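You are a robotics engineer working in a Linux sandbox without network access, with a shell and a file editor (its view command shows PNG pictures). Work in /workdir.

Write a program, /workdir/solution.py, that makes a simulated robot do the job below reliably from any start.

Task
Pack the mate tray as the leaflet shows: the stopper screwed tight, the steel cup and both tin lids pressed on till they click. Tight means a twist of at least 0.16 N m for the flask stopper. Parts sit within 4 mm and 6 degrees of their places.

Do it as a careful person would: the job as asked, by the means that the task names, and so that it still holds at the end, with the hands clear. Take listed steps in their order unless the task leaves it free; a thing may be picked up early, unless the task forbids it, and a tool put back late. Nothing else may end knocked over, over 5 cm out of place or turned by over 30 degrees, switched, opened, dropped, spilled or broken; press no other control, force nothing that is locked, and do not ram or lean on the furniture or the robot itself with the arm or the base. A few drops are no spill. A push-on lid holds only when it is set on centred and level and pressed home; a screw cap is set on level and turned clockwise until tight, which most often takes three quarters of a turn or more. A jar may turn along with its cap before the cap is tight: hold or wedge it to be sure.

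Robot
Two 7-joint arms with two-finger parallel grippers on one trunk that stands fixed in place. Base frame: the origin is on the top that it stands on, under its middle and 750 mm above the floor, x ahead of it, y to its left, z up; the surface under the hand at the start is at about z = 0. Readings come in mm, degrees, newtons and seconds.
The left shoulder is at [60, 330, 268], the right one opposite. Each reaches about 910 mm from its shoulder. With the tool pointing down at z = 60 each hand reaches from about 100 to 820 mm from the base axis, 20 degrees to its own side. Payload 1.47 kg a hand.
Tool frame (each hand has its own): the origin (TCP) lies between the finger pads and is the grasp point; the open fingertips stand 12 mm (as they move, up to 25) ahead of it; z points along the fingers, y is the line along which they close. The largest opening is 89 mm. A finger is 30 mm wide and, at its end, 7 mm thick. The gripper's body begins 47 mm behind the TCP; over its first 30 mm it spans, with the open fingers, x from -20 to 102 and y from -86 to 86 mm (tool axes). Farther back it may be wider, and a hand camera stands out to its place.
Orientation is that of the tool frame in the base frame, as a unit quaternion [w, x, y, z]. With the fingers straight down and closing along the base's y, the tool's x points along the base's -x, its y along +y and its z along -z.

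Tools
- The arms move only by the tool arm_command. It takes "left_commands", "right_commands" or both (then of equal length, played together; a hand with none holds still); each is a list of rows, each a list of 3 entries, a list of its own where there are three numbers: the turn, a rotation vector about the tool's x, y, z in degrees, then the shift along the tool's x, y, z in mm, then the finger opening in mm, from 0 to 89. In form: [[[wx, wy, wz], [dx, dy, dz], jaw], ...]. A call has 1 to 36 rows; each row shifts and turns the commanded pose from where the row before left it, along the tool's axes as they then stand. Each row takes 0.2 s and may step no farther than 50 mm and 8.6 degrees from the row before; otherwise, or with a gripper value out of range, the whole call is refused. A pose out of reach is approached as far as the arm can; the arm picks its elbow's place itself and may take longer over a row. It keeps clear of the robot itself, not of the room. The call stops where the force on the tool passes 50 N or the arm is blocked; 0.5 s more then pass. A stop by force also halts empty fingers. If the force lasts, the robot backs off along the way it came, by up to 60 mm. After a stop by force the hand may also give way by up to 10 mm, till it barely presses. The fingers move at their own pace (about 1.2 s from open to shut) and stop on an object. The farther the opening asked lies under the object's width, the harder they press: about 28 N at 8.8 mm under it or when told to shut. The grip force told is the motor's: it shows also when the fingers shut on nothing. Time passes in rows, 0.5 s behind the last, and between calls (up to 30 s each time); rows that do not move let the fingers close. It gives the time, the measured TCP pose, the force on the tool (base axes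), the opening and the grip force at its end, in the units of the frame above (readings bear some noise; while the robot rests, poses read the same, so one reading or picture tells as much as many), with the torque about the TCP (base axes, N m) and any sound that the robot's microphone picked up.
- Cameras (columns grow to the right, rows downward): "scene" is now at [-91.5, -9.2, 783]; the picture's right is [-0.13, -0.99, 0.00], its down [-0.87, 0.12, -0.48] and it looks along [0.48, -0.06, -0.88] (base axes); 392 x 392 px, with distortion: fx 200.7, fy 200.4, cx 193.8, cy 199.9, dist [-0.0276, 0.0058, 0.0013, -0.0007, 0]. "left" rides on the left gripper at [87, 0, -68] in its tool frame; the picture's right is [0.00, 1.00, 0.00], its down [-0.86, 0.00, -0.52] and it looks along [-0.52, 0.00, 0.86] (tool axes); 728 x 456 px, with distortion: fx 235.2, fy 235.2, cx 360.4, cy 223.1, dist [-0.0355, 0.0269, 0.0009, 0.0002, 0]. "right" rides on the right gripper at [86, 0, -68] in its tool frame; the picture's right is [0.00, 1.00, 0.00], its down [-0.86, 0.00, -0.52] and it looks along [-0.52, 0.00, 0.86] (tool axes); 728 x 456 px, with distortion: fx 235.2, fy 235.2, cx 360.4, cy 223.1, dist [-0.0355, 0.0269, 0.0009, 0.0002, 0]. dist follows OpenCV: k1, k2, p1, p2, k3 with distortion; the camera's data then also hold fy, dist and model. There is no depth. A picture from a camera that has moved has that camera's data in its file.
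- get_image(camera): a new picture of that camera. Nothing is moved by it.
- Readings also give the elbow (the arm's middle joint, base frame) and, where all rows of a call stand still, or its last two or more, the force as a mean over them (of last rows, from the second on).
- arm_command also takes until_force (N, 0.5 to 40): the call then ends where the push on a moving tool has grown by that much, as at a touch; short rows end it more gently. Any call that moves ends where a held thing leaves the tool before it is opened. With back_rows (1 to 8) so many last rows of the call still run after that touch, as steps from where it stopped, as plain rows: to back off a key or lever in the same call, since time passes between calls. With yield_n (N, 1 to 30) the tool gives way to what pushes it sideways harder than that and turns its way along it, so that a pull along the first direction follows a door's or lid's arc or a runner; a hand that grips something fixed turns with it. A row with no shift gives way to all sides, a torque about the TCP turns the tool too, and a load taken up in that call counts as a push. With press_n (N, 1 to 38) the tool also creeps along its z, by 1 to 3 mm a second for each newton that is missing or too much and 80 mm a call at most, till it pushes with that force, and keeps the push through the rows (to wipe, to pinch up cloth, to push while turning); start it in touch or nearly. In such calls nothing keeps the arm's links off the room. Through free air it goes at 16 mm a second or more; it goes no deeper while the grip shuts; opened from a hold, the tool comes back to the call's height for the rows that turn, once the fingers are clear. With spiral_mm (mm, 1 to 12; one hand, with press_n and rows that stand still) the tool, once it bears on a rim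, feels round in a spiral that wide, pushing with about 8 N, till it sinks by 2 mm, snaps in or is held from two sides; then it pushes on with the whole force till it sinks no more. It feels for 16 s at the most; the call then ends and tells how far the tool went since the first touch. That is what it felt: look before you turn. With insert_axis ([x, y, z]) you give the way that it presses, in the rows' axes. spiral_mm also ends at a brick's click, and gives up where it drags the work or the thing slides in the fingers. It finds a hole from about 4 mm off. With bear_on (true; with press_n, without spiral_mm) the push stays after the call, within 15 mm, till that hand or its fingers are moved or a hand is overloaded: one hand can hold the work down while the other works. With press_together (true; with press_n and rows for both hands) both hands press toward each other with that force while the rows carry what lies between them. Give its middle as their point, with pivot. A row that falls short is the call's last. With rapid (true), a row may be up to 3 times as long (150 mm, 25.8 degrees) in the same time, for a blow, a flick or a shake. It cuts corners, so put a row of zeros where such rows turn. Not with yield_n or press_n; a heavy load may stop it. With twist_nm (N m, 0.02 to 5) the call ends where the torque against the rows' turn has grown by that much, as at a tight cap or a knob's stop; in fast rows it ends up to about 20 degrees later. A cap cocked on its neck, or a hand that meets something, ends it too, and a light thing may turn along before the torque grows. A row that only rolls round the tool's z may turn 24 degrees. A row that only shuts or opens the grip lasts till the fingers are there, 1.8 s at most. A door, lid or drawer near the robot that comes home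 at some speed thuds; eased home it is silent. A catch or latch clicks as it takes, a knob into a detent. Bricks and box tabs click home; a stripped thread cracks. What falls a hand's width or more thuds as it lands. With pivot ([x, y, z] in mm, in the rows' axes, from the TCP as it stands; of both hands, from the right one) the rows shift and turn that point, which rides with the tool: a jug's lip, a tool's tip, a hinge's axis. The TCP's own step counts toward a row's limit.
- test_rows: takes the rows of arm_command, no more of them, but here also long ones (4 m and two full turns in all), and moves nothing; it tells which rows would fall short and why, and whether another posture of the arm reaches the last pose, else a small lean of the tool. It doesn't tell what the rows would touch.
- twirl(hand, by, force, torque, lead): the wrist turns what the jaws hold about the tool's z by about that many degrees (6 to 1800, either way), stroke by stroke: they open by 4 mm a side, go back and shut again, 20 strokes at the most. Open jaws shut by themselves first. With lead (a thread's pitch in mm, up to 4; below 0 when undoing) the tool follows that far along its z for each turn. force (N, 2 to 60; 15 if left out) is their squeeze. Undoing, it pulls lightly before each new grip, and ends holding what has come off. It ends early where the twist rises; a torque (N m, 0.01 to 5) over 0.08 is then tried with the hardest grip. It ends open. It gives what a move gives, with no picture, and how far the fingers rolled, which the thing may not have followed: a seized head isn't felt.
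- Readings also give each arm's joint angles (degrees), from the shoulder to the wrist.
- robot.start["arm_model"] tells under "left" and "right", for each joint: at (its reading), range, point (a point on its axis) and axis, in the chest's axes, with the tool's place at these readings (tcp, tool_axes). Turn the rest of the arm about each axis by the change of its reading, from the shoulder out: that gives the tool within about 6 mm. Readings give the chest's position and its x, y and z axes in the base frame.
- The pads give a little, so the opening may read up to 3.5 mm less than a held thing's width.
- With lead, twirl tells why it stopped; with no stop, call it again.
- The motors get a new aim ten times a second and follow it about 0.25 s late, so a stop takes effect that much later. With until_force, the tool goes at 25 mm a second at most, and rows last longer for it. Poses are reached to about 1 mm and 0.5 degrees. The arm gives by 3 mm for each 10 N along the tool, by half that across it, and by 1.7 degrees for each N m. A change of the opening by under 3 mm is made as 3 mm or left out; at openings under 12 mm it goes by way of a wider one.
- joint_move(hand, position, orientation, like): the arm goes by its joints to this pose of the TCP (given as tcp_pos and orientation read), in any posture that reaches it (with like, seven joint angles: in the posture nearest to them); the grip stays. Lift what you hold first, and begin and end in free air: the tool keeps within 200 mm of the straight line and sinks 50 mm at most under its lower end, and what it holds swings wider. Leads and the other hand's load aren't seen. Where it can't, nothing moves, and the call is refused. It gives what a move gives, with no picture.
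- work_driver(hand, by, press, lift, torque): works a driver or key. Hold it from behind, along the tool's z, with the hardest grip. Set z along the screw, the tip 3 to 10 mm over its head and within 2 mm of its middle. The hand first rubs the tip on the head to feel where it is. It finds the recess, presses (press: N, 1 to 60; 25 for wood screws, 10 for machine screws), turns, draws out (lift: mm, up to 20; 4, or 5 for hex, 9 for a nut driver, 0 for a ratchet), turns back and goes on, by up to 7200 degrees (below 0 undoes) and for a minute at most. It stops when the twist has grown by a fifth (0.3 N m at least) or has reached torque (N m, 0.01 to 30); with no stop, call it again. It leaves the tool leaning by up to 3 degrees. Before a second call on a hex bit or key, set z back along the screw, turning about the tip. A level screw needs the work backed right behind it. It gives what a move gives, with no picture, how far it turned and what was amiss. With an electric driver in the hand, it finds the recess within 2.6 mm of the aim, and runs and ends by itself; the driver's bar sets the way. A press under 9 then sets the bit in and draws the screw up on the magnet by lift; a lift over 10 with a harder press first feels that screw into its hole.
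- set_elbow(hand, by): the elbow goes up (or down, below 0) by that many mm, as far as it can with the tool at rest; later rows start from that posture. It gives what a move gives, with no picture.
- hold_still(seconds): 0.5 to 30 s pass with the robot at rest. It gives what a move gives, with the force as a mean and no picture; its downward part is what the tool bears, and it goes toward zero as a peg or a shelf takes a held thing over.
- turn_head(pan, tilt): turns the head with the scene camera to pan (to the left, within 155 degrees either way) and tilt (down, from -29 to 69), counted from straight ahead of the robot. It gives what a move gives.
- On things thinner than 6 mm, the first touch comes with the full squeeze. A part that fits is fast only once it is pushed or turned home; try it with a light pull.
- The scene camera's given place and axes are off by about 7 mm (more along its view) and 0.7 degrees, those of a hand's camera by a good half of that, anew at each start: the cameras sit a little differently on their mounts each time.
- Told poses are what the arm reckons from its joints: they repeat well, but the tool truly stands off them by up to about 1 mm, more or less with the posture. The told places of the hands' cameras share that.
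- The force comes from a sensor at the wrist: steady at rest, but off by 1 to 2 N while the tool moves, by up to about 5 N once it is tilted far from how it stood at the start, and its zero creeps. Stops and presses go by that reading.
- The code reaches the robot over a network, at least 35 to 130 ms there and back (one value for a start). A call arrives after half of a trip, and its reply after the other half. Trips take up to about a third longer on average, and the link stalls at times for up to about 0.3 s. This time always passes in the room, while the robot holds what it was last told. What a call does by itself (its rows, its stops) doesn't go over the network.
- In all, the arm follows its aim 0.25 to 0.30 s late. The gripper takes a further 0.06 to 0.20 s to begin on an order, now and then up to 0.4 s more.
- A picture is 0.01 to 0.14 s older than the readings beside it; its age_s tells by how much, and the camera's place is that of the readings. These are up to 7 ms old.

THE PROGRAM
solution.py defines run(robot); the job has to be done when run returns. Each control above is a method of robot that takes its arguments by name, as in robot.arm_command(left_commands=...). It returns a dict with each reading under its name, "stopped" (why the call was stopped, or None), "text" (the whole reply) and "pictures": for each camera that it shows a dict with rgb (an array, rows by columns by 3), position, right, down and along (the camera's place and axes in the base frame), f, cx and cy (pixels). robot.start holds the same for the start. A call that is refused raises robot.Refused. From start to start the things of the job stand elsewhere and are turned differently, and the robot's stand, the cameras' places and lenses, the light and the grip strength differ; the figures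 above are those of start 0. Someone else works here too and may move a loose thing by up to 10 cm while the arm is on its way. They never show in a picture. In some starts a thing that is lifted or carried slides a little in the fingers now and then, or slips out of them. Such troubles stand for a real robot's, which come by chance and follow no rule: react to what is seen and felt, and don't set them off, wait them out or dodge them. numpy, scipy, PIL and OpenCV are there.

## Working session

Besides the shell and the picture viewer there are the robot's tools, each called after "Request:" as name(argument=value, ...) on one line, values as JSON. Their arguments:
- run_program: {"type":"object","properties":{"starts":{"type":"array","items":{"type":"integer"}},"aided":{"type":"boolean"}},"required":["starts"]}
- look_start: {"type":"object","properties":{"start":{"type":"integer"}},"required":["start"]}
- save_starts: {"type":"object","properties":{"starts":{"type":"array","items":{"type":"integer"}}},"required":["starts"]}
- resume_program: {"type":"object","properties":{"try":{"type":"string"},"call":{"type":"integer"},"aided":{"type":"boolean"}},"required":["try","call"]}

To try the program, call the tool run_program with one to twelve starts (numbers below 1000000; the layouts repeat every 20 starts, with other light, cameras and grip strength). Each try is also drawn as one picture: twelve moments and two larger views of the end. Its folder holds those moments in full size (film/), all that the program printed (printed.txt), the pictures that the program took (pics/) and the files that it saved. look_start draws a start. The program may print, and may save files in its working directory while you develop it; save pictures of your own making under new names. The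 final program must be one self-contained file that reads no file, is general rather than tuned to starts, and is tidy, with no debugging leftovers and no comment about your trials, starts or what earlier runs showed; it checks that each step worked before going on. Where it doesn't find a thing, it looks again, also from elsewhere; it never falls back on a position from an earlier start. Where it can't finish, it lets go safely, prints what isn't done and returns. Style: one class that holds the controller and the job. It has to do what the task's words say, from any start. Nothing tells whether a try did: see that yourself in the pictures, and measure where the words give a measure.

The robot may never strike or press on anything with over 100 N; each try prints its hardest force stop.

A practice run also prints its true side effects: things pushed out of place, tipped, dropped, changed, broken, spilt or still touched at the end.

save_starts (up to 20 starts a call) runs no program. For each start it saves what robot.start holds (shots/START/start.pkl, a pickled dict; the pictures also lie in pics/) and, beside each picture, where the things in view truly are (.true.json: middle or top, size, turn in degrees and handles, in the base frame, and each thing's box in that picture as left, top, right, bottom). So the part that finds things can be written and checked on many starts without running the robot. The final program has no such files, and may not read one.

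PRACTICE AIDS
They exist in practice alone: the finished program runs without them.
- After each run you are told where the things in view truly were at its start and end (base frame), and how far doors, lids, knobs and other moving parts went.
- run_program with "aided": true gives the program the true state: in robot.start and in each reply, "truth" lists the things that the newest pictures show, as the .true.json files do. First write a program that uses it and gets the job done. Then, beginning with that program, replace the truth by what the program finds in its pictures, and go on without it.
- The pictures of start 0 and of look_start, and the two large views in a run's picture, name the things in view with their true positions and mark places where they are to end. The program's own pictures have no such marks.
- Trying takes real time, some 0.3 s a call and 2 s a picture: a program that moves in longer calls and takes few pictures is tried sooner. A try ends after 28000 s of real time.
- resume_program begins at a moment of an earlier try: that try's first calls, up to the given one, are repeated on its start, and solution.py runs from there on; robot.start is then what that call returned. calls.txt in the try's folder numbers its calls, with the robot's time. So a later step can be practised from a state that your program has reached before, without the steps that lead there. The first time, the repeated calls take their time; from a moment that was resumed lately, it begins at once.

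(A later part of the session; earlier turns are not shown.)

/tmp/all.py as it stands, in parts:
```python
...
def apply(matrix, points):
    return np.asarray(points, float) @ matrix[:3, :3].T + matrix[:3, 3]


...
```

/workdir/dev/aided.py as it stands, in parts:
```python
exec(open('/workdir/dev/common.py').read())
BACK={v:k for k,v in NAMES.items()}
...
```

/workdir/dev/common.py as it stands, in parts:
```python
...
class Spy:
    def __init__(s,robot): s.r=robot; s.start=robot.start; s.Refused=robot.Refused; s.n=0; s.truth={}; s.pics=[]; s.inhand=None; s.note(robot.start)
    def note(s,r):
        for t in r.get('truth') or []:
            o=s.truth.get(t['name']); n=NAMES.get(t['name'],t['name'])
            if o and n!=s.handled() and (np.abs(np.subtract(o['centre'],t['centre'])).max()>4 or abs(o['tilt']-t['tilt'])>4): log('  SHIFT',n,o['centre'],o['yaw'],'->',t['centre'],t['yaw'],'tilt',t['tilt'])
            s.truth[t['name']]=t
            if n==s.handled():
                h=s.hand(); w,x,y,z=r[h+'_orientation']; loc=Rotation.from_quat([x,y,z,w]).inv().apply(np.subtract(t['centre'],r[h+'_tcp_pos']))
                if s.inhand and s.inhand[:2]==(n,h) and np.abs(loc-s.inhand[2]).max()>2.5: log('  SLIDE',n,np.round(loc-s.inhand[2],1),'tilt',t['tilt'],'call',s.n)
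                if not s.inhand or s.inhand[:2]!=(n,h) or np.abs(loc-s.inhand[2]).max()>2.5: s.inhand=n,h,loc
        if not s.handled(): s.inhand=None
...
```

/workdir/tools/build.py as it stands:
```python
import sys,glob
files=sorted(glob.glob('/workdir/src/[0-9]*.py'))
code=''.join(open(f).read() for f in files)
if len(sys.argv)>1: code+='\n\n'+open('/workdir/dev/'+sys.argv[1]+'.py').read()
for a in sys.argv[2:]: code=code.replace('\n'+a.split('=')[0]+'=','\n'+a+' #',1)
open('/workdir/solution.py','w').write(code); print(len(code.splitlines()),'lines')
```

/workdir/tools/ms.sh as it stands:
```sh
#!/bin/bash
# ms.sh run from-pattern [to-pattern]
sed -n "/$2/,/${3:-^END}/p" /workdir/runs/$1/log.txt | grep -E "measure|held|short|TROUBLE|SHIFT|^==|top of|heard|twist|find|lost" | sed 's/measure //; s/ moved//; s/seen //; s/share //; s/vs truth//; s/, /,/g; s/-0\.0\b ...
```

```bash
cd /workdir && cat src/6_robot.py | tail -n +291
```

```text
        arm, views = self.arms[hand], []
        bearing, radius = bearing_of(arm, place), gap_between(pose(*arm.base), place)
        for turn in (180, 60, -60):
            for height, inward in ((225, 0), (225, 60), (290, 0), (290, 80), (300, 160)):
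                tool = around(arm, bearing, max(radius - inward, 250 + inward), height, turn)
                if (self.stance(hand, tool, SPARE) is not None and self.room(tool, OPEN, self.load(hand)) > 25
                        and self.elbow_room(hand, tool, OPEN) > 40):
                    self.travel(hand, tool)
                    views.append(self.look(hand))
                    break
        return views

    def overview(self, radius, turn):
        """Pictures of the whole table."""
        views = []
        for hand, arm in self.arms.items():
            self.set_jaws(hand, OPEN)
            for bearing in (-55, -15, 25, 60):
                self.travel(hand, around(arm, bearing * arm.side, radius, 335, turn))
                views.append(self.look(hand))
            self.tables.setdefault(hand, table_colour(views[-4:]))
        return views

    def spots_of(self, name, fallen):
        """The coloured spots of a thing and of what stands out of it."""
        spots = {colour: points for colour, points in SHAPES[name].spots.items() if colour != "table" or not fallen}
        for part, place in list(self.with_contents(name, pose()).items())[1:]:
            colour, points = next(iter(SHAPES[part].spots.items()))
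            points = np.c_[apply(place, points[:, :3]), points[:, 3:] @ place[:3, :3].T]
            points = points[points[:, 2] > SHAPES[name].high[2] + 2]
            if len(points):
                spots.setdefault(colour, points)
        return spots

    def sightings(self, views, name, area, fallen):
        """The places where the pictures may show a thing, each with its scores for colours and edges."""
        spots, scene, own = self.spots_of(name, fallen), self.scene(), self.with_contents(name, pose())
        known = {other: place for other, place in scene.items() if other not in own and (
            other == "leaflet" or not SHAPES[other].spots or next(iter(spots)) in SHAPES[other].spots)}
        poses, scores = search(views, self.tables, name, spots, area, known, fallen)
        for found, colours in zip(poses, scores):
            if not (self.calibrated and SHAPES[name].edges):
                yield Record(place=found, colours=colours, edges=1.0)
            elif colours > max(0.75 * scores[0], 0.4):
                for turn in (0, 180) if name == "tray" else (0,):
                    places = {**scene, **self.with_contents(name, found @ pose(rz=turn))}
                    edges = refine(views, name, places, fallen)
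                    yield Record(place=places[name], colours=colours, edges=edges)

    def find(self, views, name, area=WHOLE_TABLE, fallen=False):
        """Searches the pictures for a thing; tells whether they show it."""
        found = list(self.sightings(views, name, area, False)) if name not in HOLDERS else []
        if fallen and name in STEPS and not any(each.edges > 0.6 and each.colours > 0.5 for each in found):
            found += self.sightings(views, name, area, True)
        best = max(found, key=lambda each: each.colours * each.edges, default=None)
        if best is None or best.edges < 0.3 or best.colours < 0.45:
            return False
        self.put(name, best.place)
        return True

    def seek(self, views, names, fallen=False):
        """Finds the things, looking from elsewhere for those that the pictures don't show."""
        for outlook in (None, *OUTLOOKS[::-1]):
            if outlook:
                views += self.overview(*outlook)
            names = [name for name in names if not self.find(views, name, fallen=fallen) and name != "carton"]
            if not names:
                return
        raise RuntimeError(f"the {names[0]} is nowhere to be seen")

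    def calibrate(self, views):
        """Fits the cameras' seats on the hands and the things' places to each other."""
        loose = {name: (place, (3, 3, 0, 0, 0, 2 if SHAPES[name].repeat and name != "straw" else 0))
                 for name, place in self.places.items() if SHAPES[name].edges}
        self.calibrated = True
        return fit_edges(views, self.places, loose, (6, 5, 4, 3, 2, 1.5, 1.5), self.mounts)

    def survey(self):
        """Finds all things on the table, first by their colours, then by their edges."""
        for hand in OTHER:
            self.move(hand, at_height(self.tool(hand), 335))
        views = self.overview(*OUTLOOKS[0])
        self.seek(views, LOOSE)
        for hand in reversed(self.arms):
            views += self.views_of(hand, self.places["tray"])
        self.calibrate(views)
        self.seek(views, [name for name in LOOSE if SHAPES[name].edges
                          and not self.find(views, name, area_around(self.places[name], 15))])
        return self.calibrate(views)

    def look_again(self, hand, name, spot):
        """Looks around the spot of a mishap, and searches for all that isn't where it was; tells what is missing."""
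        views, missing = self.views_of(hand, spot), []
        for thing in dict.fromkeys([*(each for each in LOOSE if SHAPES[each].edges), name]):
            if thing in self.packed or thing == name and (self.held or name == "stopper" and self.is_in_place(name)):
                continue
            if thing in self.places:
                place, seen, share = self.measure(views, thing)
                if share > 0.4 and seen > 30:
                    self.put(thing, place)
                if share > 0.4 or gap_between(self.places[thing], spot) > 200 or seen < 60 and thing != name:
                    continue
            self.seats.pop(thing, None)
            if not self.find(views, thing, area_around(spot, 230), fallen=True):
                missing.append(thing)
        return views, missing

    # ------------------------------------------------------------ planning

    def effort(self, load, tool, opening):
        """What it costs to bring a hand down to a pose to take or leave a load; infinite if that can't be done."""
        key = load.hand, opening, (np.round(tool, 2) + 0.0).tobytes()
        if key not in self.efforts:
            self.efforts[key] = self.effort_anew(load, tool, opening)
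        return self.efforts[key]

    def effort_anew(self, load, tool, opening):
        hand, hover = load.hand, raised(tool, HOVER)
        if abs(tool[2, 1]) > 0.14 or apply(tool, gripper_shape(round(opening)).skin)[:, 2].min() < 0:
            return np.inf
        angles = self.stance(hand, tool, SPARE)
        if angles is None or self.stance(hand, hover, SPARE) is None:
            return np.inf
        room, elbow_room = self.room(tool, opening, None, load.name), self.elbow_room(hand, tool, opening)
        above = self.aloft(hand, hover, load)
        if room <= 2 or self.stance(hand, above) is None:
            return np.inf
        for share in (0, 0.3, 0.6, 1):
            between = hover + share * (above - hover)
            room = min(room, self.room(between, opening, None, load.name))
            elbow_room = min(elbow_room, self.elbow_room(hand, between, opening))
            if room <= 2 or elbow_room < 8 or (gap_between(hover, between) > 1
                                               and self.room(between, opening, load, load.name) < 6):
                return np.inf
        radius = gap_between(pose(*self.arms[hand].base), tool)
        failures = sum(hand == other and np.abs(tool - failed)[:3, :3].max() < 0.4 and gap_between(tool, failed) < 40
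                       for other, failed in self.failures)
        return (5 * failures + 20 / room + (45 - elbow_room) ** 2 / 50 + max(abs(angles[6]) - 110, 0) / 25
                + max(abs(radius - 420) - 150, 0) / 50)

    def best_goal(self, load, goals):
        """The cheapest of the goals for a part in a hand, with its cost."""
        costs = []
        for goal in goals:
            tool = goal @ inverse(load.pose)
            blind = (self.places["tray"] - tool)[:3, 3] @ tool[:3, 0]
            costs.append(self.effort(load, tool, load.width + 9) + max(blind, -30) / 25)
        return goals[np.argmin(costs)], min(costs)

    def best_transfer(self, name, source, goals, tilts):
        """The cheapest hand, grip and goal for carrying a part from the source to one of the goals, or None."""
        model, best = SHAPES[name], Record(cost=np.inf)
        for tilt in tilts:
            for hand in OTHER:
                for grip in grips_of(name, tilt):
                    plan = Record(name=name, hand=hand, pose=inverse(grip), width=model.width, jaw=model.jaw)
                    plan.cost = self.effort(plan, source @ grip, model.jaw) + abs(tilt) / 6
                    if plan.cost < best.cost:
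                        plan.goal, cost = self.best_goal(plan, goals)
                        plan.cost += cost + abs(wrap(yaw_of(plan.goal) - yaw_of(source))) / 200
                        best = min(best, plan, key=lambda each: each.cost)
            if best.cost < abs(tilt) / 6 + 4:
                break
        return best if best.cost < np.inf else None

    def homes(self, name, exact):
        """A part's place in the tray, turned as the leaflet draws it or in any way that fits."""
        host, place, _ = STEPS[name]
        turn = SHAPES[name].repeat if exact or "divider" in name else 0
        return [self.places[host] @ place @ pose(rz=angle) for angle in range(0, 360, turn or 15)]

    def plan_packing(self, name, source):
        """A way to pack a part; if that is easy enough, turned just as the leaflet draws it."""
        tilts = (0, -15, 15, -25, 25) if STEPS[name][0] == "tray" else (0,)
        plan = self.best_transfer(name, source, self.homes(name, True), tilts)
        if SHAPES[name].repeat and (plan is None or plan.cost > 12):
            plan = self.best_transfer(name, source, self.homes(name, False), tilts)
        return plan

    def free_spots(self, name):
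        """The best spots on the table for setting a part down."""
        points = np.array([(x, y, 10.0) for x in range(180, 481, 25) for y in range(-275, 276, 25)])
        room = np.min([distance_to(SHAPES[other].solids, apply(inverse(place), points))
                       for other, place in self.places.items() if other != name], axis=0)
        merit = np.minimum(room, 95) - np.linalg.norm(points[:, :2] - (320, 0), axis=1) / 15
        return [pose(*points[index, :2]) for index in np.argsort(-merit)[:12] if room[index] > 45]

    def plan_relay(self, name):
        """A way to stand a part on a free spot from which it can be packed, or None."""
        for spot in self.free_spots(name) if name not in HOLDERS else ():
            if self.plan_packing(name, spot):
                goals = [spot @ pose(rz=turn) for turn in range(0, 360, 15)]
                plan = self.best_transfer(name, self.places[name], goals, (0, -15, 15, -25, 25, -35, 35))
                if plan:
                    return plan
        return None

    def meeting_for(self, giving, taking):
        """A part's pose in the air at which one hand can give it to the other, with its cost."""
        grips = {each.hand: inverse(each.pose) for each in (giving, taking)}
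        room = min(room_around(gripper_shape(round(giving.jaw)), grips[giving.hand] @ pose(z=-back),
                               [(gripper_shape(taking.jaw), grips[taking.hand])]) for back in (0, 20))
        for roll in (0, -30, 30, -60, 60, -90, 90, -120, 120, -150, 150, 180) if room > 2 else ():
            place = meeting(self.arms[giving.hand].side, *grips.values(), roll)
            tools = [(hand, place @ grip @ pose(z=-back)) for hand, grip in grips.items() for back in (0, STANDOFF)]
            if all(tool[2, 2] < 0.1 and self.stance(hand, tool, 20) is not None for hand, tool in tools):
                return place, 20 / room
        return None, np.inf

    def plan_handover(self, name):
        """A way for one hand to pick up a part that has fallen over and for the other to take it, or None."""
        model, source = SHAPES[name], self.places[name]
        pinches, width = pinches_of(name, source)
        givings = [Record(name=name, hand=hand, pose=inverse(pinch), width=width, jaw=width + 16)
                   for hand in OTHER for pinch in pinches]
        for giving in givings:
            tool = source @ inverse(giving.pose)
            giving.cost = self.effort(giving, tool, giving.jaw) + lean_of(tool @ DOWN) / 10
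        best = Record(cost=np.inf)
        for giving in sorted(givings, key=lambda each: each.cost):
            for grip in grips_of(name, 0) if giving.cost < best.cost - 2 else ():
                square = np.abs(giving.pose[1, :3] @ grip[:3, :2]).max() > 0.99 or "divider" in name
                taking = Record(name=name, hand=OTHER[giving.hand], pose=inverse(grip), width=model.width, jaw=model.jaw)
                place, cost = self.meeting_for(giving, taking) if square else (None, np.inf)
                if place is not None:
                    cost += giving.cost + min(self.best_goal(taking, self.homes(name, False))[1], 30)
                    if cost < best.cost:
                        best = Record(cost=cost, giving=giving, taking=taking, place=place)
        return best if best.cost < np.inf else None
```

```bash
cd /workdir && cat src/7_job.py
```

```text
    # ------------------------------------------------------------ handling

    def feel_down(self, hand, stages, force, **options):
        """Goes down by stages of (depth, mm a row) till the push has grown by that force."""
        down, rows = self.tool(hand)[:3, :3].T @ (0, 0, -1), []
        for depth, step in stages:
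            count = int(np.ceil(depth / step))
            rows += [[[0, 0, 0], (down * depth / max(count, 1)).tolist(), self.jaws[hand]]] * count
        return self.play(hand, rows, until_force=force, **options)

    def lean(self, hand, force):
        """Bears down harder by that force, without being pushed aside; tells the force reached."""
        give = give_of(self.arms[hand], self.angles(hand))
        self.head_for(hand, pose(*-force * give) @ self.aims[hand], 4.0)
        return self.now[f"{hand}_ft_force"][2]

    def holds(self, hand, width):
        self.set_jaws(hand, SHUT)
        return abs(self.now[f"{hand}_opening"] - width) < 3

    def reach_for(self, name, hand, grip, opening):
        """Closes in on a thing, looking at it on the way."""
        self.attempt = hand, self.places[name] @ grip
        self.travel(hand, self.aloft(hand, raised(self.places[name] @ grip, HOVER + 10), None))
        self.jaws[hand] = opening
        self.confirm([self.look(hand)], name)
        self.creep(hand, raised(self.places[name] @ grip, HOVER))
        self.confirm([self.look(hand)], name)
        self.settle(hand, raised(self.places[name] @ grip, HOVER))
        self.creep(hand, self.places[name] @ grip)
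        self.confirm([self.look(hand)], name)

    def take(self, plan):
        """Grips a part as planned and lifts it."""
        name, hand, grip = plan.name, plan.hand, inverse(plan.pose)
        if "divider" in name:
            self.attempt = hand, self.places[name] @ grip
            self.confirm(self.views_of(hand, self.places[name]), name, 8.0)
        self.reach_for(name, hand, grip, plan.jaw)
        if not self.holds(hand, plan.width):
            raise RuntimeError(f"the fingers didn't get the {name}")
        self.seats.pop(name, None)
        source = self.places.pop(name)
        x, _, z = (inverse(self.tool(hand)) @ source - plan.pose)[:3, 3]
        self.held = Record(name=name, hand=hand, pose=pose(x, 0, z) @ plan.pose, width=plan.width,
                           rest=source if lean_of(plan.pose @ DOWN) > 55 else None, seat=None, tried=False)
        self.move(hand, raised(self.aims[hand], HOVER), 12)

    def hand_over(self, plan):
        """Passes the held part to the other hand."""
        name, giver, taker = self.held.name, self.held.hand, plan.taking.hand
        giving, taking = plan.place @ inverse(self.held.pose), plan.place @ inverse(plan.taking.pose)
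        self.held.tried = True
        self.travel(giver, giving)
        self.set_jaws(taker, plan.taking.jaw)
        self.swing_to(taker, taking @ pose(z=-STANDOFF))
        try:
            self.creep(taker, taking)
            if not self.holds(taker, plan.taking.width):
                raise RuntimeError(f"the {taker} hand didn't get the {name}")
        except RuntimeError:
            self.set_jaws(taker, plan.taking.jaw)
            self.move(taker, taking @ pose(z=-STANDOFF), 15)
            raise
        self.set_jaws(giver, plan.giving.jaw)
        self.held = Record(name=name, hand=taker, pose=plan.taking.pose, width=plan.taking.width,
                           rest=None, seat=None, tried=False)
        self.attempt = taker, taking
        self.move(giver, giving @ pose(z=-STANDOFF), 15)

    def leave(self, host, seat):
        """Notes that the held part now sits in a host."""
        self.seats[self.held.name] = host, seat
        self.places[self.held.name], self.held = self.places[host] @ seat, None

    def withdraw(self, hand, opening):
        self.set_jaws(hand, opening)
        self.move(hand, raised(self.aims[hand], HOVER), 15)

    def set_down(self, place):
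        """Sets the held part on the table."""
        name, hand = self.held.name, self.held.hand
        self.attempt = hand, place @ inverse(self.held.pose)
        self.travel(hand, self.aloft(hand, raised(place @ inverse(self.held.pose), 30), self.held))
        self.measure_held(self.look(hand))
        self.creep(hand, raised(place @ inverse(self.held.pose), 30))
        self.feel_down(hand, [(40, 1.5)], 4)
        opening = min(self.held.width + 22, OPEN)
        self.places[name], self.held = place, None
        self.withdraw(hand, opening)

    def sink(self, home, depth):
        """Feels the held part down toward the tool's home pose; tells whether it got there."""
        name, hand = self.held.name, self.held.hand

        def height():
            return self.tool(hand)[2, 3] - home[2, 3]

        if "divider" in name and self.feel_down(hand, [(min(12, height() - 4), 1.2)], 5, yield_n=1):
            return False
        for leaning in (False, True):
            if leaning:
                self.lean(hand, 8)
                self.lean(hand, -8)
            slow = np.clip(height() - depth + 8, 0, max(height() - 4, 0))
            self.feel_down(hand, [(slow, 1.2), (height() - 4 - slow, 4), (16, 1.5)], 3)
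            if height() < SEATED.get(name, min(12, depth / 2)):
                return True
        return False

    def insert(self, host, seat, depth):
        """Lines the held part up over its seat in the host, and feels it in."""
        name, hand = self.held.name, self.held.hand

        def over(height):
            return raised(self.places[host] @ seat @ inverse(self.held.pose), height)

        def line_up():
            view = self.look(hand)
            if not self.measure_held(view):
                raise RuntimeError(f"the {name} doesn't sit in the fingers as it should")
            self.confirm([view], host)
            if self.stance(hand, over(0)) is None or self.room(over(0), self.held.width + 9) < 0:
                self.held.tried = True
                raise RuntimeError(f"the {name} can't be put in as it is held")

        self.attempt, self.clicked = (hand, over(0)), False
        self.travel(hand, self.aloft(hand, over(depth + 25), self.held))
        line_up()
        self.creep(hand, over(depth + 12))
        for x, y in SLOT_OFFSETS if "divider" in name else OFFSETS:
            line_up()
            self.settle(hand, pose(*over(0)[:3, :2] @ (x, y)) @ over(depth + 5))
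            if self.sink(over(0), depth):
                break
            self.move(hand, at_height(self.aims[hand], over(depth + 12)[2, 3]), 10)
        else:
            self.held.tried = True
            raise RuntimeError(f"the {name} doesn't go into the {host}")
        if name not in SEATED or name == "cup":
            self.lean(hand, 9)
            self.lean(hand, -9)

    def put_back(self):
        """Puts the held part into its holder if it has one, or else on a free spot."""
        load, self.efforts = self.held, {}
        turns = [pose(rz=turn) for turn in range(0, 360, 15)]
        if load.name in HOLDERS and load.rest is None:
            host, seat, depth = HOLDERS[load.name]
            goal, cost = self.best_goal(load, [self.places[host] @ seat @ turn
                                               for turn in turns[::12 if "divider" in load.name else 1]])
            if cost < np.inf:
                seat = inverse(self.places[host]) @ goal
                self.insert(host, seat, depth)
                self.leave(host, seat)
                return self.withdraw(load.hand, SHAPES[load.name].jaw)
        if load.rest is not None:
            return self.set_down(load.rest)
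        for spot in self.free_spots(load.name):
            goal, cost = self.best_goal(load, [spot @ turn for turn in turns])
            if cost < np.inf:
                return self.set_down(goal)
        raise RuntimeError(f"there is no room to set the {load.name} down")

    def touch_top(self, hand, name):
        """Sets the shut fingertips on a packed part; tells how far it stands over its place."""
        top = self.places[name][:3, 3] + (0, 0, SHAPES[name].high[2] + finger_reach(SHUT))
        self.set_jaws(hand, SHUT)
        self.settle(hand, pose_from(top + (0, 0, 14), self.tool(hand)[:3, :3].T))
        self.feel_down(hand, [(22, 1.5)], 3)
        return self.tool(hand)[2, 3] - top[2]

    def press_on(self, hand, name):
        """Presses on a lid or the cup, harder and harder, till it clicks."""
        self.touch_top(hand, name)
        rest, force = self.aims[hand], 0.0
        for _ in range(8):
            force = self.lean(hand, min(10, 47 - force))
            if self.clicked or force > 45.5:
                break
        self.head_for(hand, rest, 5.0)
        self.move(hand, raised(rest, 30), 15)
        if not self.clicked:
            raise RuntimeError(f"the {name} didn't click")

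    def free_turn(self, hand, hold):
        """The first and last angle of the longest stroke that the hand has room for about a pose."""
        limits = []
        for direction in (-10, 10):
            limit, wrist = 0, angles_for(self.arms[hand], hold)[6]
            while abs(limit) < 170:
                tool = hold @ pose(rz=limit + direction)
                angles = self.stance(hand, tool)
                if (angles is None or abs(angles[6] - wrist) > 30 or self.elbow_room(hand, tool) < 20
                        or self.room(tool, 50, None, "stopper") < 3):
                    break
                limit, wrist = limit + direction, angles[6]
            limits.append(limit)
        return max(limits[0], limits[1] - 170), limits[1]

    def twist(self, hand, angle, force, turn_step, torque):
        """Turns the stopper while pressing the flask down, so that the flask can't turn along.

        Tells whether the torque was reached.
        """
        self.lean(hand, force)
        torque -= min(self.now[f"{hand}_ft_torque"][2], 0.05)
        goal = self.aims[hand] @ pose(z=angle * 3 / 360, rz=angle)
        stopped = self.head_for(hand, goal, 5.0, turn_step, twist_nm=torque)
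        if not stopped:
            self.lean(hand, -force)
        return "torque" in str(stopped)

    def regrip(self, hand, tool):
        self.set_jaws(hand, SHAPES["stopper"].width + 10)
        self.move(hand, tool, turn_step=24)
        self.settle(hand, tool)
        if not self.holds(hand, SHAPES["stopper"].width):
            raise RuntimeError("the fingers lost the stopper")

    def screw(self, hand):
        """Runs the stopper down its thread by strokes, then tightens it."""
        hold = at_height(self.tool(hand), self.places["flask"][2, 3] + 183)
        first, last = self.free_turn(hand, hold)
        seated = last > 20 and self.twist(hand, last, 22, 10, 0.15)
        for _ in range(1300 // max(last - first, 40)):
            self.regrip(hand, hold @ pose(rz=first))
            if seated:
                break
            seated = self.twist(hand, last - first, 22, 10, 0.15)
        for force in (28, 38):
            if self.twist(hand, min(last - first, 60), force, 2.5, 0.33):
                return
            self.regrip(hand, hold @ pose(rz=first))
        raise RuntimeError("the stopper didn't get tight")

    # ------------------------------------------------------------ the job

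    def is_in_place(self, name):
        return name in self.seats and self.seats[name][0] == STEPS[name][0]

    def fetch(self, name):
        """Takes a part with a grip that can pack it; if need be, it is first moved or stood up."""
        for _ in range(3):
            self.efforts = {}
            plan = self.plan_packing(name, self.places[name])
            relay = self.plan_relay(name) if plan is None or plan.cost > 12 else None
            if relay and (plan is None or relay.cost < plan.cost - 4):
                self.take(relay)
                self.set_down(relay.goal)
                continue
            elif plan:
                self.take(plan)
                goal = plan.goal
            elif plan := lean_of(self.places[name]) > 20 and self.plan_handover(name):
                self.take(plan.giving)
                self.hand_over(plan)
                self.efforts = {}
                goal, cost = self.best_goal(self.held, self.homes(name, True))
                if cost > 12:
                    goal, cost = self.best_goal(self.held, self.homes(name, False))
                if cost == np.inf:
                    self.put_back()
                    continue
            else:
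                break
            self.held.seat = inverse(self.places[STEPS[name][0]]) @ goal
            return
        raise RuntimeError(f"neither hand can fetch the {name}")

    def stow(self, name):
        """Puts the held part into its place, fastens it and checks it."""
        (host, _, depth), hand, seat = STEPS[name], self.held.hand, self.held.seat
        self.insert(host, seat, depth)
        self.leave(host, seat)
        if name == "stopper":
            return self.tighten(hand)
        self.withdraw(hand, SHAPES[name].width + 9)
        self.confirm([self.look(hand)], name)
        if host != "tray":
            self.press_on(hand, name)

    def tighten(self, hand):
        """Screws down the stopper, on which the hand's fingers lie, and checks it."""
        self.screw(hand)
        self.withdraw(hand, SHAPES["stopper"].width + 9)
        if self.touch_top(hand, "stopper") > 3:
            raise RuntimeError("the stopper isn't down on its seat")

    def finish(self, name):
        """Carries a part's step on from where it stands."""
        if not self.is_in_place(name) or STEPS[name][0] != "tray" and name != "stopper" and not self.clicked:
            if not self.held:
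                self.fetch(name)
            self.stow(name)
        elif name == "stopper":
            self.efforts = {}
            plan = self.best_transfer(name, self.places[name], [self.places[name]], (0,))
            if plan is None:
                raise RuntimeError("neither hand can reach the stopper")
            self.reach_for("flask", plan.hand, self.seats[name][1] @ inverse(plan.pose), plan.jaw)
            self.regrip(plan.hand, self.aims[plan.hand])
            self.tighten(plan.hand)

    def get_clear(self):
        """Lifts the working hand after a mishap; tells where that happened."""
        hand, spot = self.attempt
        self.settle(hand, self.tool(hand))
        if not self.held:
            self.set_jaws(hand, min(self.now[f"{hand}_opening"] + 9, OPEN))
        elif not self.holds(hand, self.held.width):
            spot, self.held = self.scene()[self.held.name], None
            self.set_jaws(hand, 30)
        self.rise(hand)
        return hand, spot

    def recover(self, name):
        """Gets clear after a mishap, and looks where things are now."""
        self.failures.append(self.attempt)
        hand, spot = self.get_clear()
        views, missing = self.look_again(hand, name, spot)
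        if self.held and (missing or self.held.tried or self.held.seat is None):
            self.put_back()
        elif self.held:
            self.held.tried = True
        if missing:
            self.seek(views, missing, fallen=True)

    def pack(self, name):
        """Does one step of the leaflet; tells whether it worked."""
        for attempt in range(ATTEMPTS):
            try:
                if attempt:
                    self.recover(name)
                self.finish(name)
                self.packed.append(name)
                return True
            except RuntimeError as trouble:
                self.report(trouble)
        return False

    def report(self, trouble):
        print(f"Trouble: {trouble}.")

    def clear_away(self):
        """Sets down what is held, and takes both hands away."""
        try:
            if len(self.packed) < len(STEPS) and self.attempt:
                self.get_clear()
            if self.held:
                self.put_back()
            for hand in OTHER:
                self.park(hand)
        except RuntimeError as trouble:
            self.report(trouble)

    def run(self):
        try:
            self.survey()
            for name in STEPS:
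                if not self.pack(name):
                    break
        except RuntimeError as trouble:
            self.report(trouble)
        self.clear_away()
        left = [name for name in STEPS if name not in self.packed]
        print(f"Not packed: {', '.join(left)}." if left else "The tray is packed.")


def run(robot):
    MateTrayPacker(robot).run()
```

```bash
cd /workdir && python - <<'E'
s=open('dev/common.py').read()
s=s.replace("    def note(s,r):\n","    def note(s,r):\n        if 'left_orientation' in r: s.last=r\n")
s=s.replace("h=s.hand(); w,x,y,z=r[h+'_orientation']; loc=Rotation.from_quat([x,y,z,w]).inv().apply(np.subtract(t['centre'],r[h+'_tcp_pos']))","h=s.hand(); w,x,y,z=s.last[h+'_orientation']; loc=Rotation.from_quat([x,y,z,w]).inv().apply(np.subtract(t['centre'],s.last[h+'_tcp_pos']))")
open('dev/common.py','w').write(s)
E
python tools/build.py aided; for r in runs/026_start6[0-3]; do grep -E "^END|^\{'leaf|^\{'left" $r/log.txt | cut -c1-900; done
```

```text
1774 lines
{'left': [-0.5, -2.5, 1.1, 0.4, 0.7, 0.2], 'right': [-4.7, 2.5, 0.6, 0.4, 0.4, -0.1]}
END packed 0 cpu 55 MB 303
{'left': [6.5, 0.6, -2.2, 0.1, -0.2, 0.4], 'right': [0.9, 1.1, -6.5, -0.3, 0.2, -0.1]}
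END packed 0 cpu 53 MB 301
{'left': [5.3, -0.9, -4.2, -0.1, 0.0, 0.2], 'right': [0.9, 1.7, 4.5, 0.3, -0.1, 0.1]}
END packed 0 cpu 56 MB 304
{'left': [-3.7, 0.8, -3.7, 0.1, -0.1, 0.1], 'right': [-3.7, -3.6, -2.0, -0.4, 0.0, 0.5]}
END packed 0 cpu 54 MB 310
```

Request:
run_program(starts=[60], aided=true)

```text
start 60: the program ran to its end; ended at 908 s after 524 calls; force stops 0; side effects: none; picture: runs/027_start60/film.png
truly, at the start (base frame, mm): mate tray middle [220.0, -62.0, 22.0], turned -94.0 degrees; pale divider middle [168.0, 141.0, 29.0], turned -84.0 degrees; blue divider middle [207.0, 145.0, 29.0], turned -84.0 degrees; small gourd middle [236.0, 299.0, 38.0], turned 117.0 degrees; small yerba tin middle [472.0, -152.0, 44.0], turned 26.0 degrees; small sugar tin middle [408.0, -495.0, 44.0], turned -64.0 degrees; small flask middle [417.0, 255.0, 76.0], turned 68.0 degrees; steel straw middle [360.0, -200.0, 86.0], turned -95.0 degrees; straw brush middle [356.0, -253.0, 70.0], turned -95.0 degrees; yerba tin lid middle [467.0, -324.0, 14.0], turned -89.0 degrees; sugar tin lid middle [247.0, -249.0, 14.0], turned -30.0 degrees; flask stopper middle [388.0, 130.0, 14.0], turned 39.0 degrees; steel cup middle [443.0, 5.0, 18.0], turned -22.0 degrees; cracker box middle [655.0, 430.0, 53.0], turned -83.0 degrees; drilled block middle [358.0, -227.0, 20.0], turned -95.0 degrees; leaflet middle [639.0, -50.0, 133.0], turned -90.0 degrees
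truly, at the end (base frame, mm): mate tray middle [220.0, -63.0, 22.0], turned -94.0 degrees; pale divider middle [221.0, -47.0, 31.0], turned -94.0 degrees; blue divider middle [221.0, -47.0, 31.0], turned -4.0 degrees; small gourd middle [192.0, -13.0, 46.0], turned -66.0 degrees; small yerba tin middle [251.0, -81.0, 52.0], turned 87.0 degrees; small sugar tin middle [186.0, -76.0, 52.0], turned 84.0 degrees; small flask middle [254.0, -17.0, 84.0], turned 133.0 degrees; steel straw middle [182.0, -133.0, 88.0], turned -94.0 degrees; straw brush middle [247.0, -139.0, 72.0], turned -94.0 degrees; yerba tin lid middle [251.0, -81.0, 100.0], turned -92.0 degrees; sugar tin lid middle [186.0, -76.0, 100.0], turned -20.0 degrees; steel cup middle [254.0, -17.0, 163.0], turned -26.0 degrees
The tray is packed.
```

```bash
cd /workdir; tools/ms.sh 027_start60 "== pale" | head -120; grep -E "^END" runs/027_start60/log.txt; python tools/build.py
```

```text
== pale divider 97.9
  pale divider look 16 [0.3,-0.7,0,0,0,0.2] 402 0.83  ([-0.5,-0.9,0],0)
  pale divider look 17 [0,0.5,0,0,0,-0.3] 128 0.98  ([0,-0.9,0],0)
  pale divider look 18 [0,0.2,0,0,0,-0.1] 120 0.87  ([0.3,-0.9,0],0)
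  pale divider look 19 [0,0.6,0,0,0,0.1] 119 0.76  ([0.9,-0.8,0],0)
  held0 pale divider look 20 [-0.6,1.1,0,0.2,0.1,0] 66 0.64  ([1.0,-1.0,0.4],0)
  held1 pale divider look 20 [-0.6,1.1,0,0.2,0.1,0] 66 0.64  ([1.0,-1.0,0.4],0)
  tray look 20 [0.2,-0.2,0,0,0,0] 385 0.97  ([0.2,-1.3,0],0)
  held0 pale divider look 21 [0.3,0,0,0.1,0,0] 66 0.77  ([0.6,-1.5,0.4],0)
  held1 pale divider look 21 [0.3,0,0,0.1,0,0] 66 0.77  ([0.6,-1.5,0.4],0)
  tray look 21 [-0.3,0.4,0,0,0,-0.1] 306 0.94  ([0.7,-1.1,0],0)
  short by 33.3 pale divider False [0,0.02,0]
  held0 pale divider look 22 [0.2,-0.2,0,0.2,0,0] 66 0.79  ([0.3,-1.4,-0.1],0)
  held1 pale divider look 22 [0.2,-0.2,0,0.2,0,0] 66 0.79  ([0.3,-1.4,-0.1],0)
  tray look 22 [0,-0.3,0,0,0,0] 303 0.96  ([0.4,-1.1,0],0)
  short by 0 pale divider True [-0.01,0.04,0]
  pale divider look 23 [0,0.5,0,0,0,-0.1] 93 0.86  ([1.1,-0.1,0],0)
== blue divider 205.9
  blue divider look 26 [0.8,-0.3,0,0,0,0.1] 415 0.82  ([-0.5,-1.0,0],0)
  blue divider look 27 [0,0.8,0,0,0,-0.1] 129 0.99  ([0.2,-0.9,0],0)
  blue divider look 28 [0,0.2,0,0,0,-0.2] 121 0.74  ([0.5,-0.9,0],0)
  blue divider look 29 [0,0.1,0,0,0,0.1] 119 0.75  ([0.5,-0.9,0],0)
  held0 blue divider look 30 [1.0,0.2,0,0.2,0.3,0] 53 0.72  ([-0.1,-0.4,0.1],0)
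  held1 blue divider look 30 [1.1,0.2,0,0.2,0.3,0] 53 0.72  ([0,-0.4,0.1],0)
  tray look 30 [0.8,-1.0,0,0,0,0] 386 0.88  ([-0.6,-0.8,0],0)
  held0 blue divider look 31 [0.5,0.3,0,0.1,-0.6,0] 53 0.83  ([1.0,0.4,1.1],0)
  held1 blue divider look 31 [0.5,0.3,0,0.1,-0.6,0] 53 0.83  ([1.0,0.4,1.1],0)
  tray look 31 [-0.7,0.4,0,0,0,0] 335 0.91  ([-0.2,-0.1,0],0)
  short by 0.3 blue divider True [0.02,-0.04,0.02]
  blue divider look 32 [0,-0.2,0,0,0,-0.1] 85 1.00  ([-0.1,-0.4,0],0)
== gourd 265.3
  gourd look 33 [-0.7,-1.5,0,0,0,0] 164 0.84  ([-0.3,-1.2,0],0)
  gourd look 34 [-0.6,0.2,0,0,0,0] 163 0.87  ([-0.9,-1.0,0],0)
  gourd look 35 [-0.9,0.6,0,0,0,0] 155 0.81  ([-1.8,-0.4,0],0)
  held0 gourd look 36 [-0.4,0.3,0,0,1.2,0] 127 0.80  ([0.1,0.8,0.5],0)
  held1 gourd look 36 [-1.1,0.3,0.8,0.1,0.6,0] 128 0.80  ([1.2,-0.5,-0.1],0)
  tray look 36 [0.3,0,0,0,0,0] 290 0.81  ([-0.2,-0.4,0],0)
  held0 gourd look 37 [0.1,0.4,0,0,0.2,0] 126 0.81  ([0.5,0.1,0.9],0)
  held1 gourd look 37 [0,0.4,0.1,0,0.2,0] 126 0.81  ([0.6,0,0.8],0)
  tray look 37 [-0.5,0.3,0,0,0,-0.1] 272 0.83  ([0.1,0.1,0],0)
  short by 0.6 gourd True [0.04,0.01,0.01]
  gourd look 38 [-0.6,0.7,0,0,0,0] 142 0.92  ([1.3,-0.4,0],0)
== sugar tin 319.1
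  sugar tin look 39 [-1.7,-0.9,0,0,0,2.1] 273 0.67  ([-1.0,-1.6,0],0)
  sugar tin look 40 [-0.1,-0.2,0,0,0,0.5] 261 0.74  ([-1.3,-1.6,0],1)
  sugar tin look 41 [-0.4,-0.5,0,0,0,0] 257 0.61  ([-1.9,-1.5,0],1)
  held0 sugar tin look 42 [-0.7,0.6,0,0,0.3,0] 214 0.72  ([1.4,-0.7,0.4],1)
  held1 sugar tin look 42 [-0.3,0.6,-0.6,-0.1,0.2,0] 213 0.69  ([1.4,-0.5,1.0],1)
  tray look 42 [0.6,-0.4,0,0,0,0] 280 0.97  ([-0.3,-0.5,0],0)
  held0 sugar tin look 43 [0.2,0,0,0.1,0.1,0] 214 0.72  ([0.6,-0.3,0.4],1)
  held1 sugar tin look 43 [1.0,-0.1,-1.2,0.1,-0.3,0] 211 0.77  ([0.4,0,1.6],1)
  tray look 43 [-0.2,0.6,0,0,0,0.1] 229 0.99  ([0.3,-0.4,0],0)
  short by 0.2 sugar tin True [0,0.01,0]
  sugar tin look 44 [-0.2,0.3,0,0,0,-0.5] 214 0.63  ([0.9,-0.2,0],0)
== yerba tin 364.9
  yerba tin look 45 [1.9,-0.8,0,0,0,-1.1] 273 0.59  ([-1.2,-1.2,0],-1)
  yerba tin look 46 [0,-0.9,0,0,0,0.4] 263 0.69  ([-1.6,-0.4,0],-1)
  yerba tin look 47 [0.1,-0.4,0,0,0,0] 259 0.74  ([-1.8,0,0],-1)
  held0 yerba tin look 48 [-1.1,1.6,0,0.3,0.4,0] 233 0.75  ([-0.6,-2.0,-0.4],0)
  held1 yerba tin look 48 [-5.9,0.1,2.4,0.4,-1.6,0] 229 0.45  ([-6.8,2.0,-2.8],0)
  tray look 48 [1.4,-0.7,0,0,0,0] 276 0.96  ([-0.6,-1.7,0],0)
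  held0 yerba tin look 49 [-0.1,0.2,0,0,0.1,0] 234 0.75  ([-0.8,-1.3,-0.7],0)
  held1 yerba tin look 49 [0.8,0.1,-1.4,0.1,-0.4,0] 233 0.82  ([-0.5,-1.3,0.7],0)
  tray look 49 [0.2,-0.3,0,0,0,0] 218 0.95  ([-0.8,-1.8,0],0)
  short by 0.2 yerba tin True [-0.01,0,0]
  yerba tin look 50 [-0.3,-0.5,0,0,0,-0.7] 233 0.78  ([-1.5,-1.8,0],-1)
== sugar lid 417.2
  sugar lid look 51 [0.4,0.6,0,0,0,0] 112 0.83  ([1.1,-0.8,0],0)
  sugar lid look 52 [0.3,0.2,0,0,0,0] 111 0.91  ([1.4,-0.6,0],0)
  sugar lid look 53 [0.1,0.1,0,0,0,0] 82 0.89  ([1.5,-0.5,0],0)
  held0 sugar lid look 54 [0.4,-0.2,0,0,-0.2,0] 77 0.82  ([1.1,-0.7,0.2],0)
  held1 sugar lid look 54 [0.7,-0.2,-0.5,0,-0.1,0] 77 0.83  ([0.8,-0.8,0.7],0)
  sugar tin look 54 [1.4,-0.7,0,0,0,-0.1] 235 0.60  ([0.9,-0.2,0],1)
  held0 sugar lid look 55 [-0.3,-0.3,0,0,-0.1,0] 79 0.78  ([1.3,-0.7,-0.2],0)
  held1 sugar lid look 55 [0.3,-0.3,-0.9,0.1,0.2,0] 80 0.81  ([0.6,-0.8,0.7],0)
  sugar tin look 55 [0.2,0.1,0,0,0,-0.6] 134 0.72  ([0.8,0,0],0)
  short by 1.3 sugar lid True [0.09,-0.01,0]
  sugar lid look 56 [0.5,-0.2,0,0,0,0] 82 0.71  ([1.3,-0.2,-1.0],0)
  top of sugar lid 2.1
   #261 477.4 arm_c l 2  [187.7,-76.5,137.6] F [-0.1,-0.8,28.6] Tz 0 o 0  {'heard': 'snap'} 
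== yerba lid 480.2
  yerba lid look 57 [-3.1,1.5,0,0,0,0] 112 0.48  ([-2.4,-0.2,0],0)
  yerba lid look 58 [1.1,-1.9,0,0,0,0] 111 0.51  ([-1.3,-2.1,0],0)
  yerba lid look 59 [-0.4,0.7,0,0,0,0] 78 0.74  ([-1.7,-1.4,0],0)
  held0 yerba lid look 60 [0.6,1.7,0,0,-0.5,0] 77 0.69  ([-1.2,-0.9,0.6],0)
  held1 yerba lid look 60 [2.3,0.1,-5.4,0,4.7,0] 79 0.48  ([2.8,-3.1,6.0],0)
  yerba tin look 60 [0,0.6,0,0,0,1.5] 223 0.74  ([-1.0,-1.9,0],1)
  held0 yerba lid look 61 [-0.3,0.7,0,0,-1.3,0] 78 0.60  ([-1.9,-1.2,-0.1],0)
  held1 yerba lid look 61 [0.8,0.1,-1.7,0,-0.7,0] 77 0.68  ([-0.6,-1.8,1.6],0)
  yerba tin look 61 [0.2,-0.2,0,0,0,-0.2] 106 0.62  ([-1.2,-2.0,0],1)
  short by 9.6 yerba lid False [0.04,0.07,0.01]
  held0 yerba lid look 62 [0.5,-0.2,0,0,-1.3,0] 78 0.54  ([-2.0,-1.0,0],0)
  held1 yerba lid look 62 [1.2,-0.5,-1.0,-0.1,-1.5,0] 79 0.53  ([-1.4,-1.3,1.1],0)
  yerba tin look 62 [0.1,0.6,0,0,0,0.1] 101 0.66  ([-0.6,-2.2,0],1)
  short by 8.8 yerba lid False [0.04,0.05,0.01]
  held0 yerba lid look 63 [0.1,0,0,-0.1,-1.8,0] 78 0.67  ([-1.8,-0.9,1.1],0)
  held1 yerba lid look 63 [6.2,-0.1,-10.5,0,-15.8,0] 74 0.58  ([-2.6,0.2,12.9],0)
  yerba tin look 63 [0,-0.1,0,0,0,0.3] 90 0.67  ([-0.7,-2.2,0],1)
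  short by 8.8 yerba lid False [0,0.07,0]
  held0 yerba lid look 64 [0.6,-0.4,0,0,-1.9,0] 77 0.60  ([-0.8,-1.6,-0.6],'tilt 2/4')
  held1 yerba lid look 64 [3.0,-0.6,-2.3,0,-7.2,0] 75 0.68  ([-0.2,-2.0,2.0],'tilt 7/4')
  yerba tin look 64 [0,-0.3,0,0,0,0.3] 88 0.72  ([0,-2.2,0],0)
  short by 1.9 yerba lid True [0,0.08,0.01]
  yerba lid look 65 [-1.9,0.6,0,0,0,0] 76 0.79  ([-1.8,-0.5,-1.0],0)
  top of yerba lid 2.3
   #321 566.1 arm_c r 2  [248.1,-82.4,137.8] F [2.0,0.1,17.4] Tz 0.02 o 0  {'heard': 'snap'} 
== flask 568.3
  flask look 66 [-0.4,-0.4,0,0,0,0] 194 0.72  ([0.3,-0.1,0],0)
  flask look 67 [-0.6,0.1,0,0,0,0] 204 0.78  ([-0.2,0,0],0)
  flask look 68 [-0.1,0.1,0,0,0,0] 204 0.73  ([-0.3,0.1,0],0)
  held0 flask look 69 [-0.6,0.6,0,0.1,0.4,0] 183 0.88  ([0.7,-0.1,0],0)
  held1 flask look 69 [-0.1,0.6,-0.4,0.2,0.3,0] 183 0.87  ([0.7,0.1,0.4],0)
  tray look 69 [-0.8,2.2,0,0,0,0.3] 233 0.69  ([1.4,-1.2,0],0)
  held0 flask look 70 [0.2,0.1,0,0,0,0] 183 0.90  ([0.7,-0.7,0.2],0)
  held1 flask look 70 [0.6,0.1,-0.5,0,-0.1,0] 183 0.91  ([0.9,-0.5,0.7],0)
  tray look 70 [0.2,-1.1,0,0,0,-0.2] 195 0.92  ([0.3,-1.4,0],0)
  short by 0 flask True [0.08,0,0.01]
  flask look 71 [0,0.2,0,0,0,0] 161 0.94  ([0.4,-1.5,0],0)
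== stopper 623.2
  stopper look 72 [-0.2,-0.7,0,0,0,0] 81 0.85  ([0.7,-1.7,0],0)
END packed 12 cpu 95 MB 305
1716 lines
```

Request:
run_program(starts=[61])

```text
start 61: the program ran to its end; ended at 261 s after 136 calls; force stops 0; side effects: none; picture: runs/028_start61/film.png
truly, at the start (base frame, mm): mate tray middle [292.0, -85.0, 22.0], turned 175.0 degrees; pale divider middle [281.0, 93.0, 29.0], turned -64.0 degrees; blue divider middle [317.0, 111.0, 29.0], turned -64.0 degrees; small gourd middle [533.0, 199.0, 38.0], turned 34.0 degrees; small yerba tin middle [352.0, -502.0, 44.0], turned 80.0 degrees; small sugar tin middle [620.0, -347.0, 44.0], turned 45.0 degrees; small flask middle [317.0, 217.0, 76.0], turned -2.0 degrees; steel straw middle [357.0, -329.0, 86.0], turned -87.0 degrees; straw brush middle [361.0, -383.0, 70.0], turned -87.0 degrees; yerba tin lid middle [252.0, -312.0, 14.0], turned 174.0 degrees; sugar tin lid middle [159.0, -245.0, 14.0], turned 122.0 degrees; flask stopper middle [486.0, -162.0, 14.0], turned -158.0 degrees; steel cup middle [328.0, 341.0, 18.0], turned 136.0 degrees; cracker box middle [655.0, 380.0, 53.0], turned -83.0 degrees; divider stand middle [299.0, 102.0, 9.0], turned -64.0 degrees; leaflet middle [640.0, -68.0, 133.0], turned -91.0 degrees
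truly, at the end (base frame, mm): mate tray middle [292.0, -85.0, 22.0], turned 175.0 degrees; pale divider middle [298.0, 100.0, 26.0], turned -64.0 degrees; blue divider middle [319.0, 111.0, 29.0], turned -64.0 degrees; small gourd middle [533.0, 199.0, 38.0], turned 34.0 degrees; small yerba tin middle [352.0, -502.0, 44.0], turned 80.0 degrees; small sugar tin middle [620.0, -347.0, 44.0], turned 45.0 degrees; small flask middle [317.0, 217.0, 76.0], turned -2.0 degrees; steel straw middle [357.0, -329.0, 86.0], turned -87.0 degrees; straw brush middle [361.0, -383.0, 70.0], turned -87.0 degrees; yerba tin lid middle [252.0, -312.0, 14.0], turned 174.0 degrees; sugar tin lid middle [159.0, -245.0, 14.0], turned 122.0 degrees; flask stopper middle [486.0, -162.0, 14.0], turned -158.0 degrees; steel cup middle [328.0, 341.0, 18.0], turned 136.0 degrees
Trouble: the left hand fell short: stopped in row 5 (left hand): the held thing left the tool; the commanded pose is now the measured one.
Trouble: neither hand can fetch the pale divider.
Trouble: neither hand can fetch the pale divider.
Trouble: neither hand can fetch the pale divider.
Trouble: neither hand can fetch the pale divider.
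Trouble: neither hand can fetch the pale divider.
Not packed: pale divider, blue divider, gourd, sugar tin, yerba tin, sugar lid, yerba lid, flask, stopper, cup, brush, straw.
```

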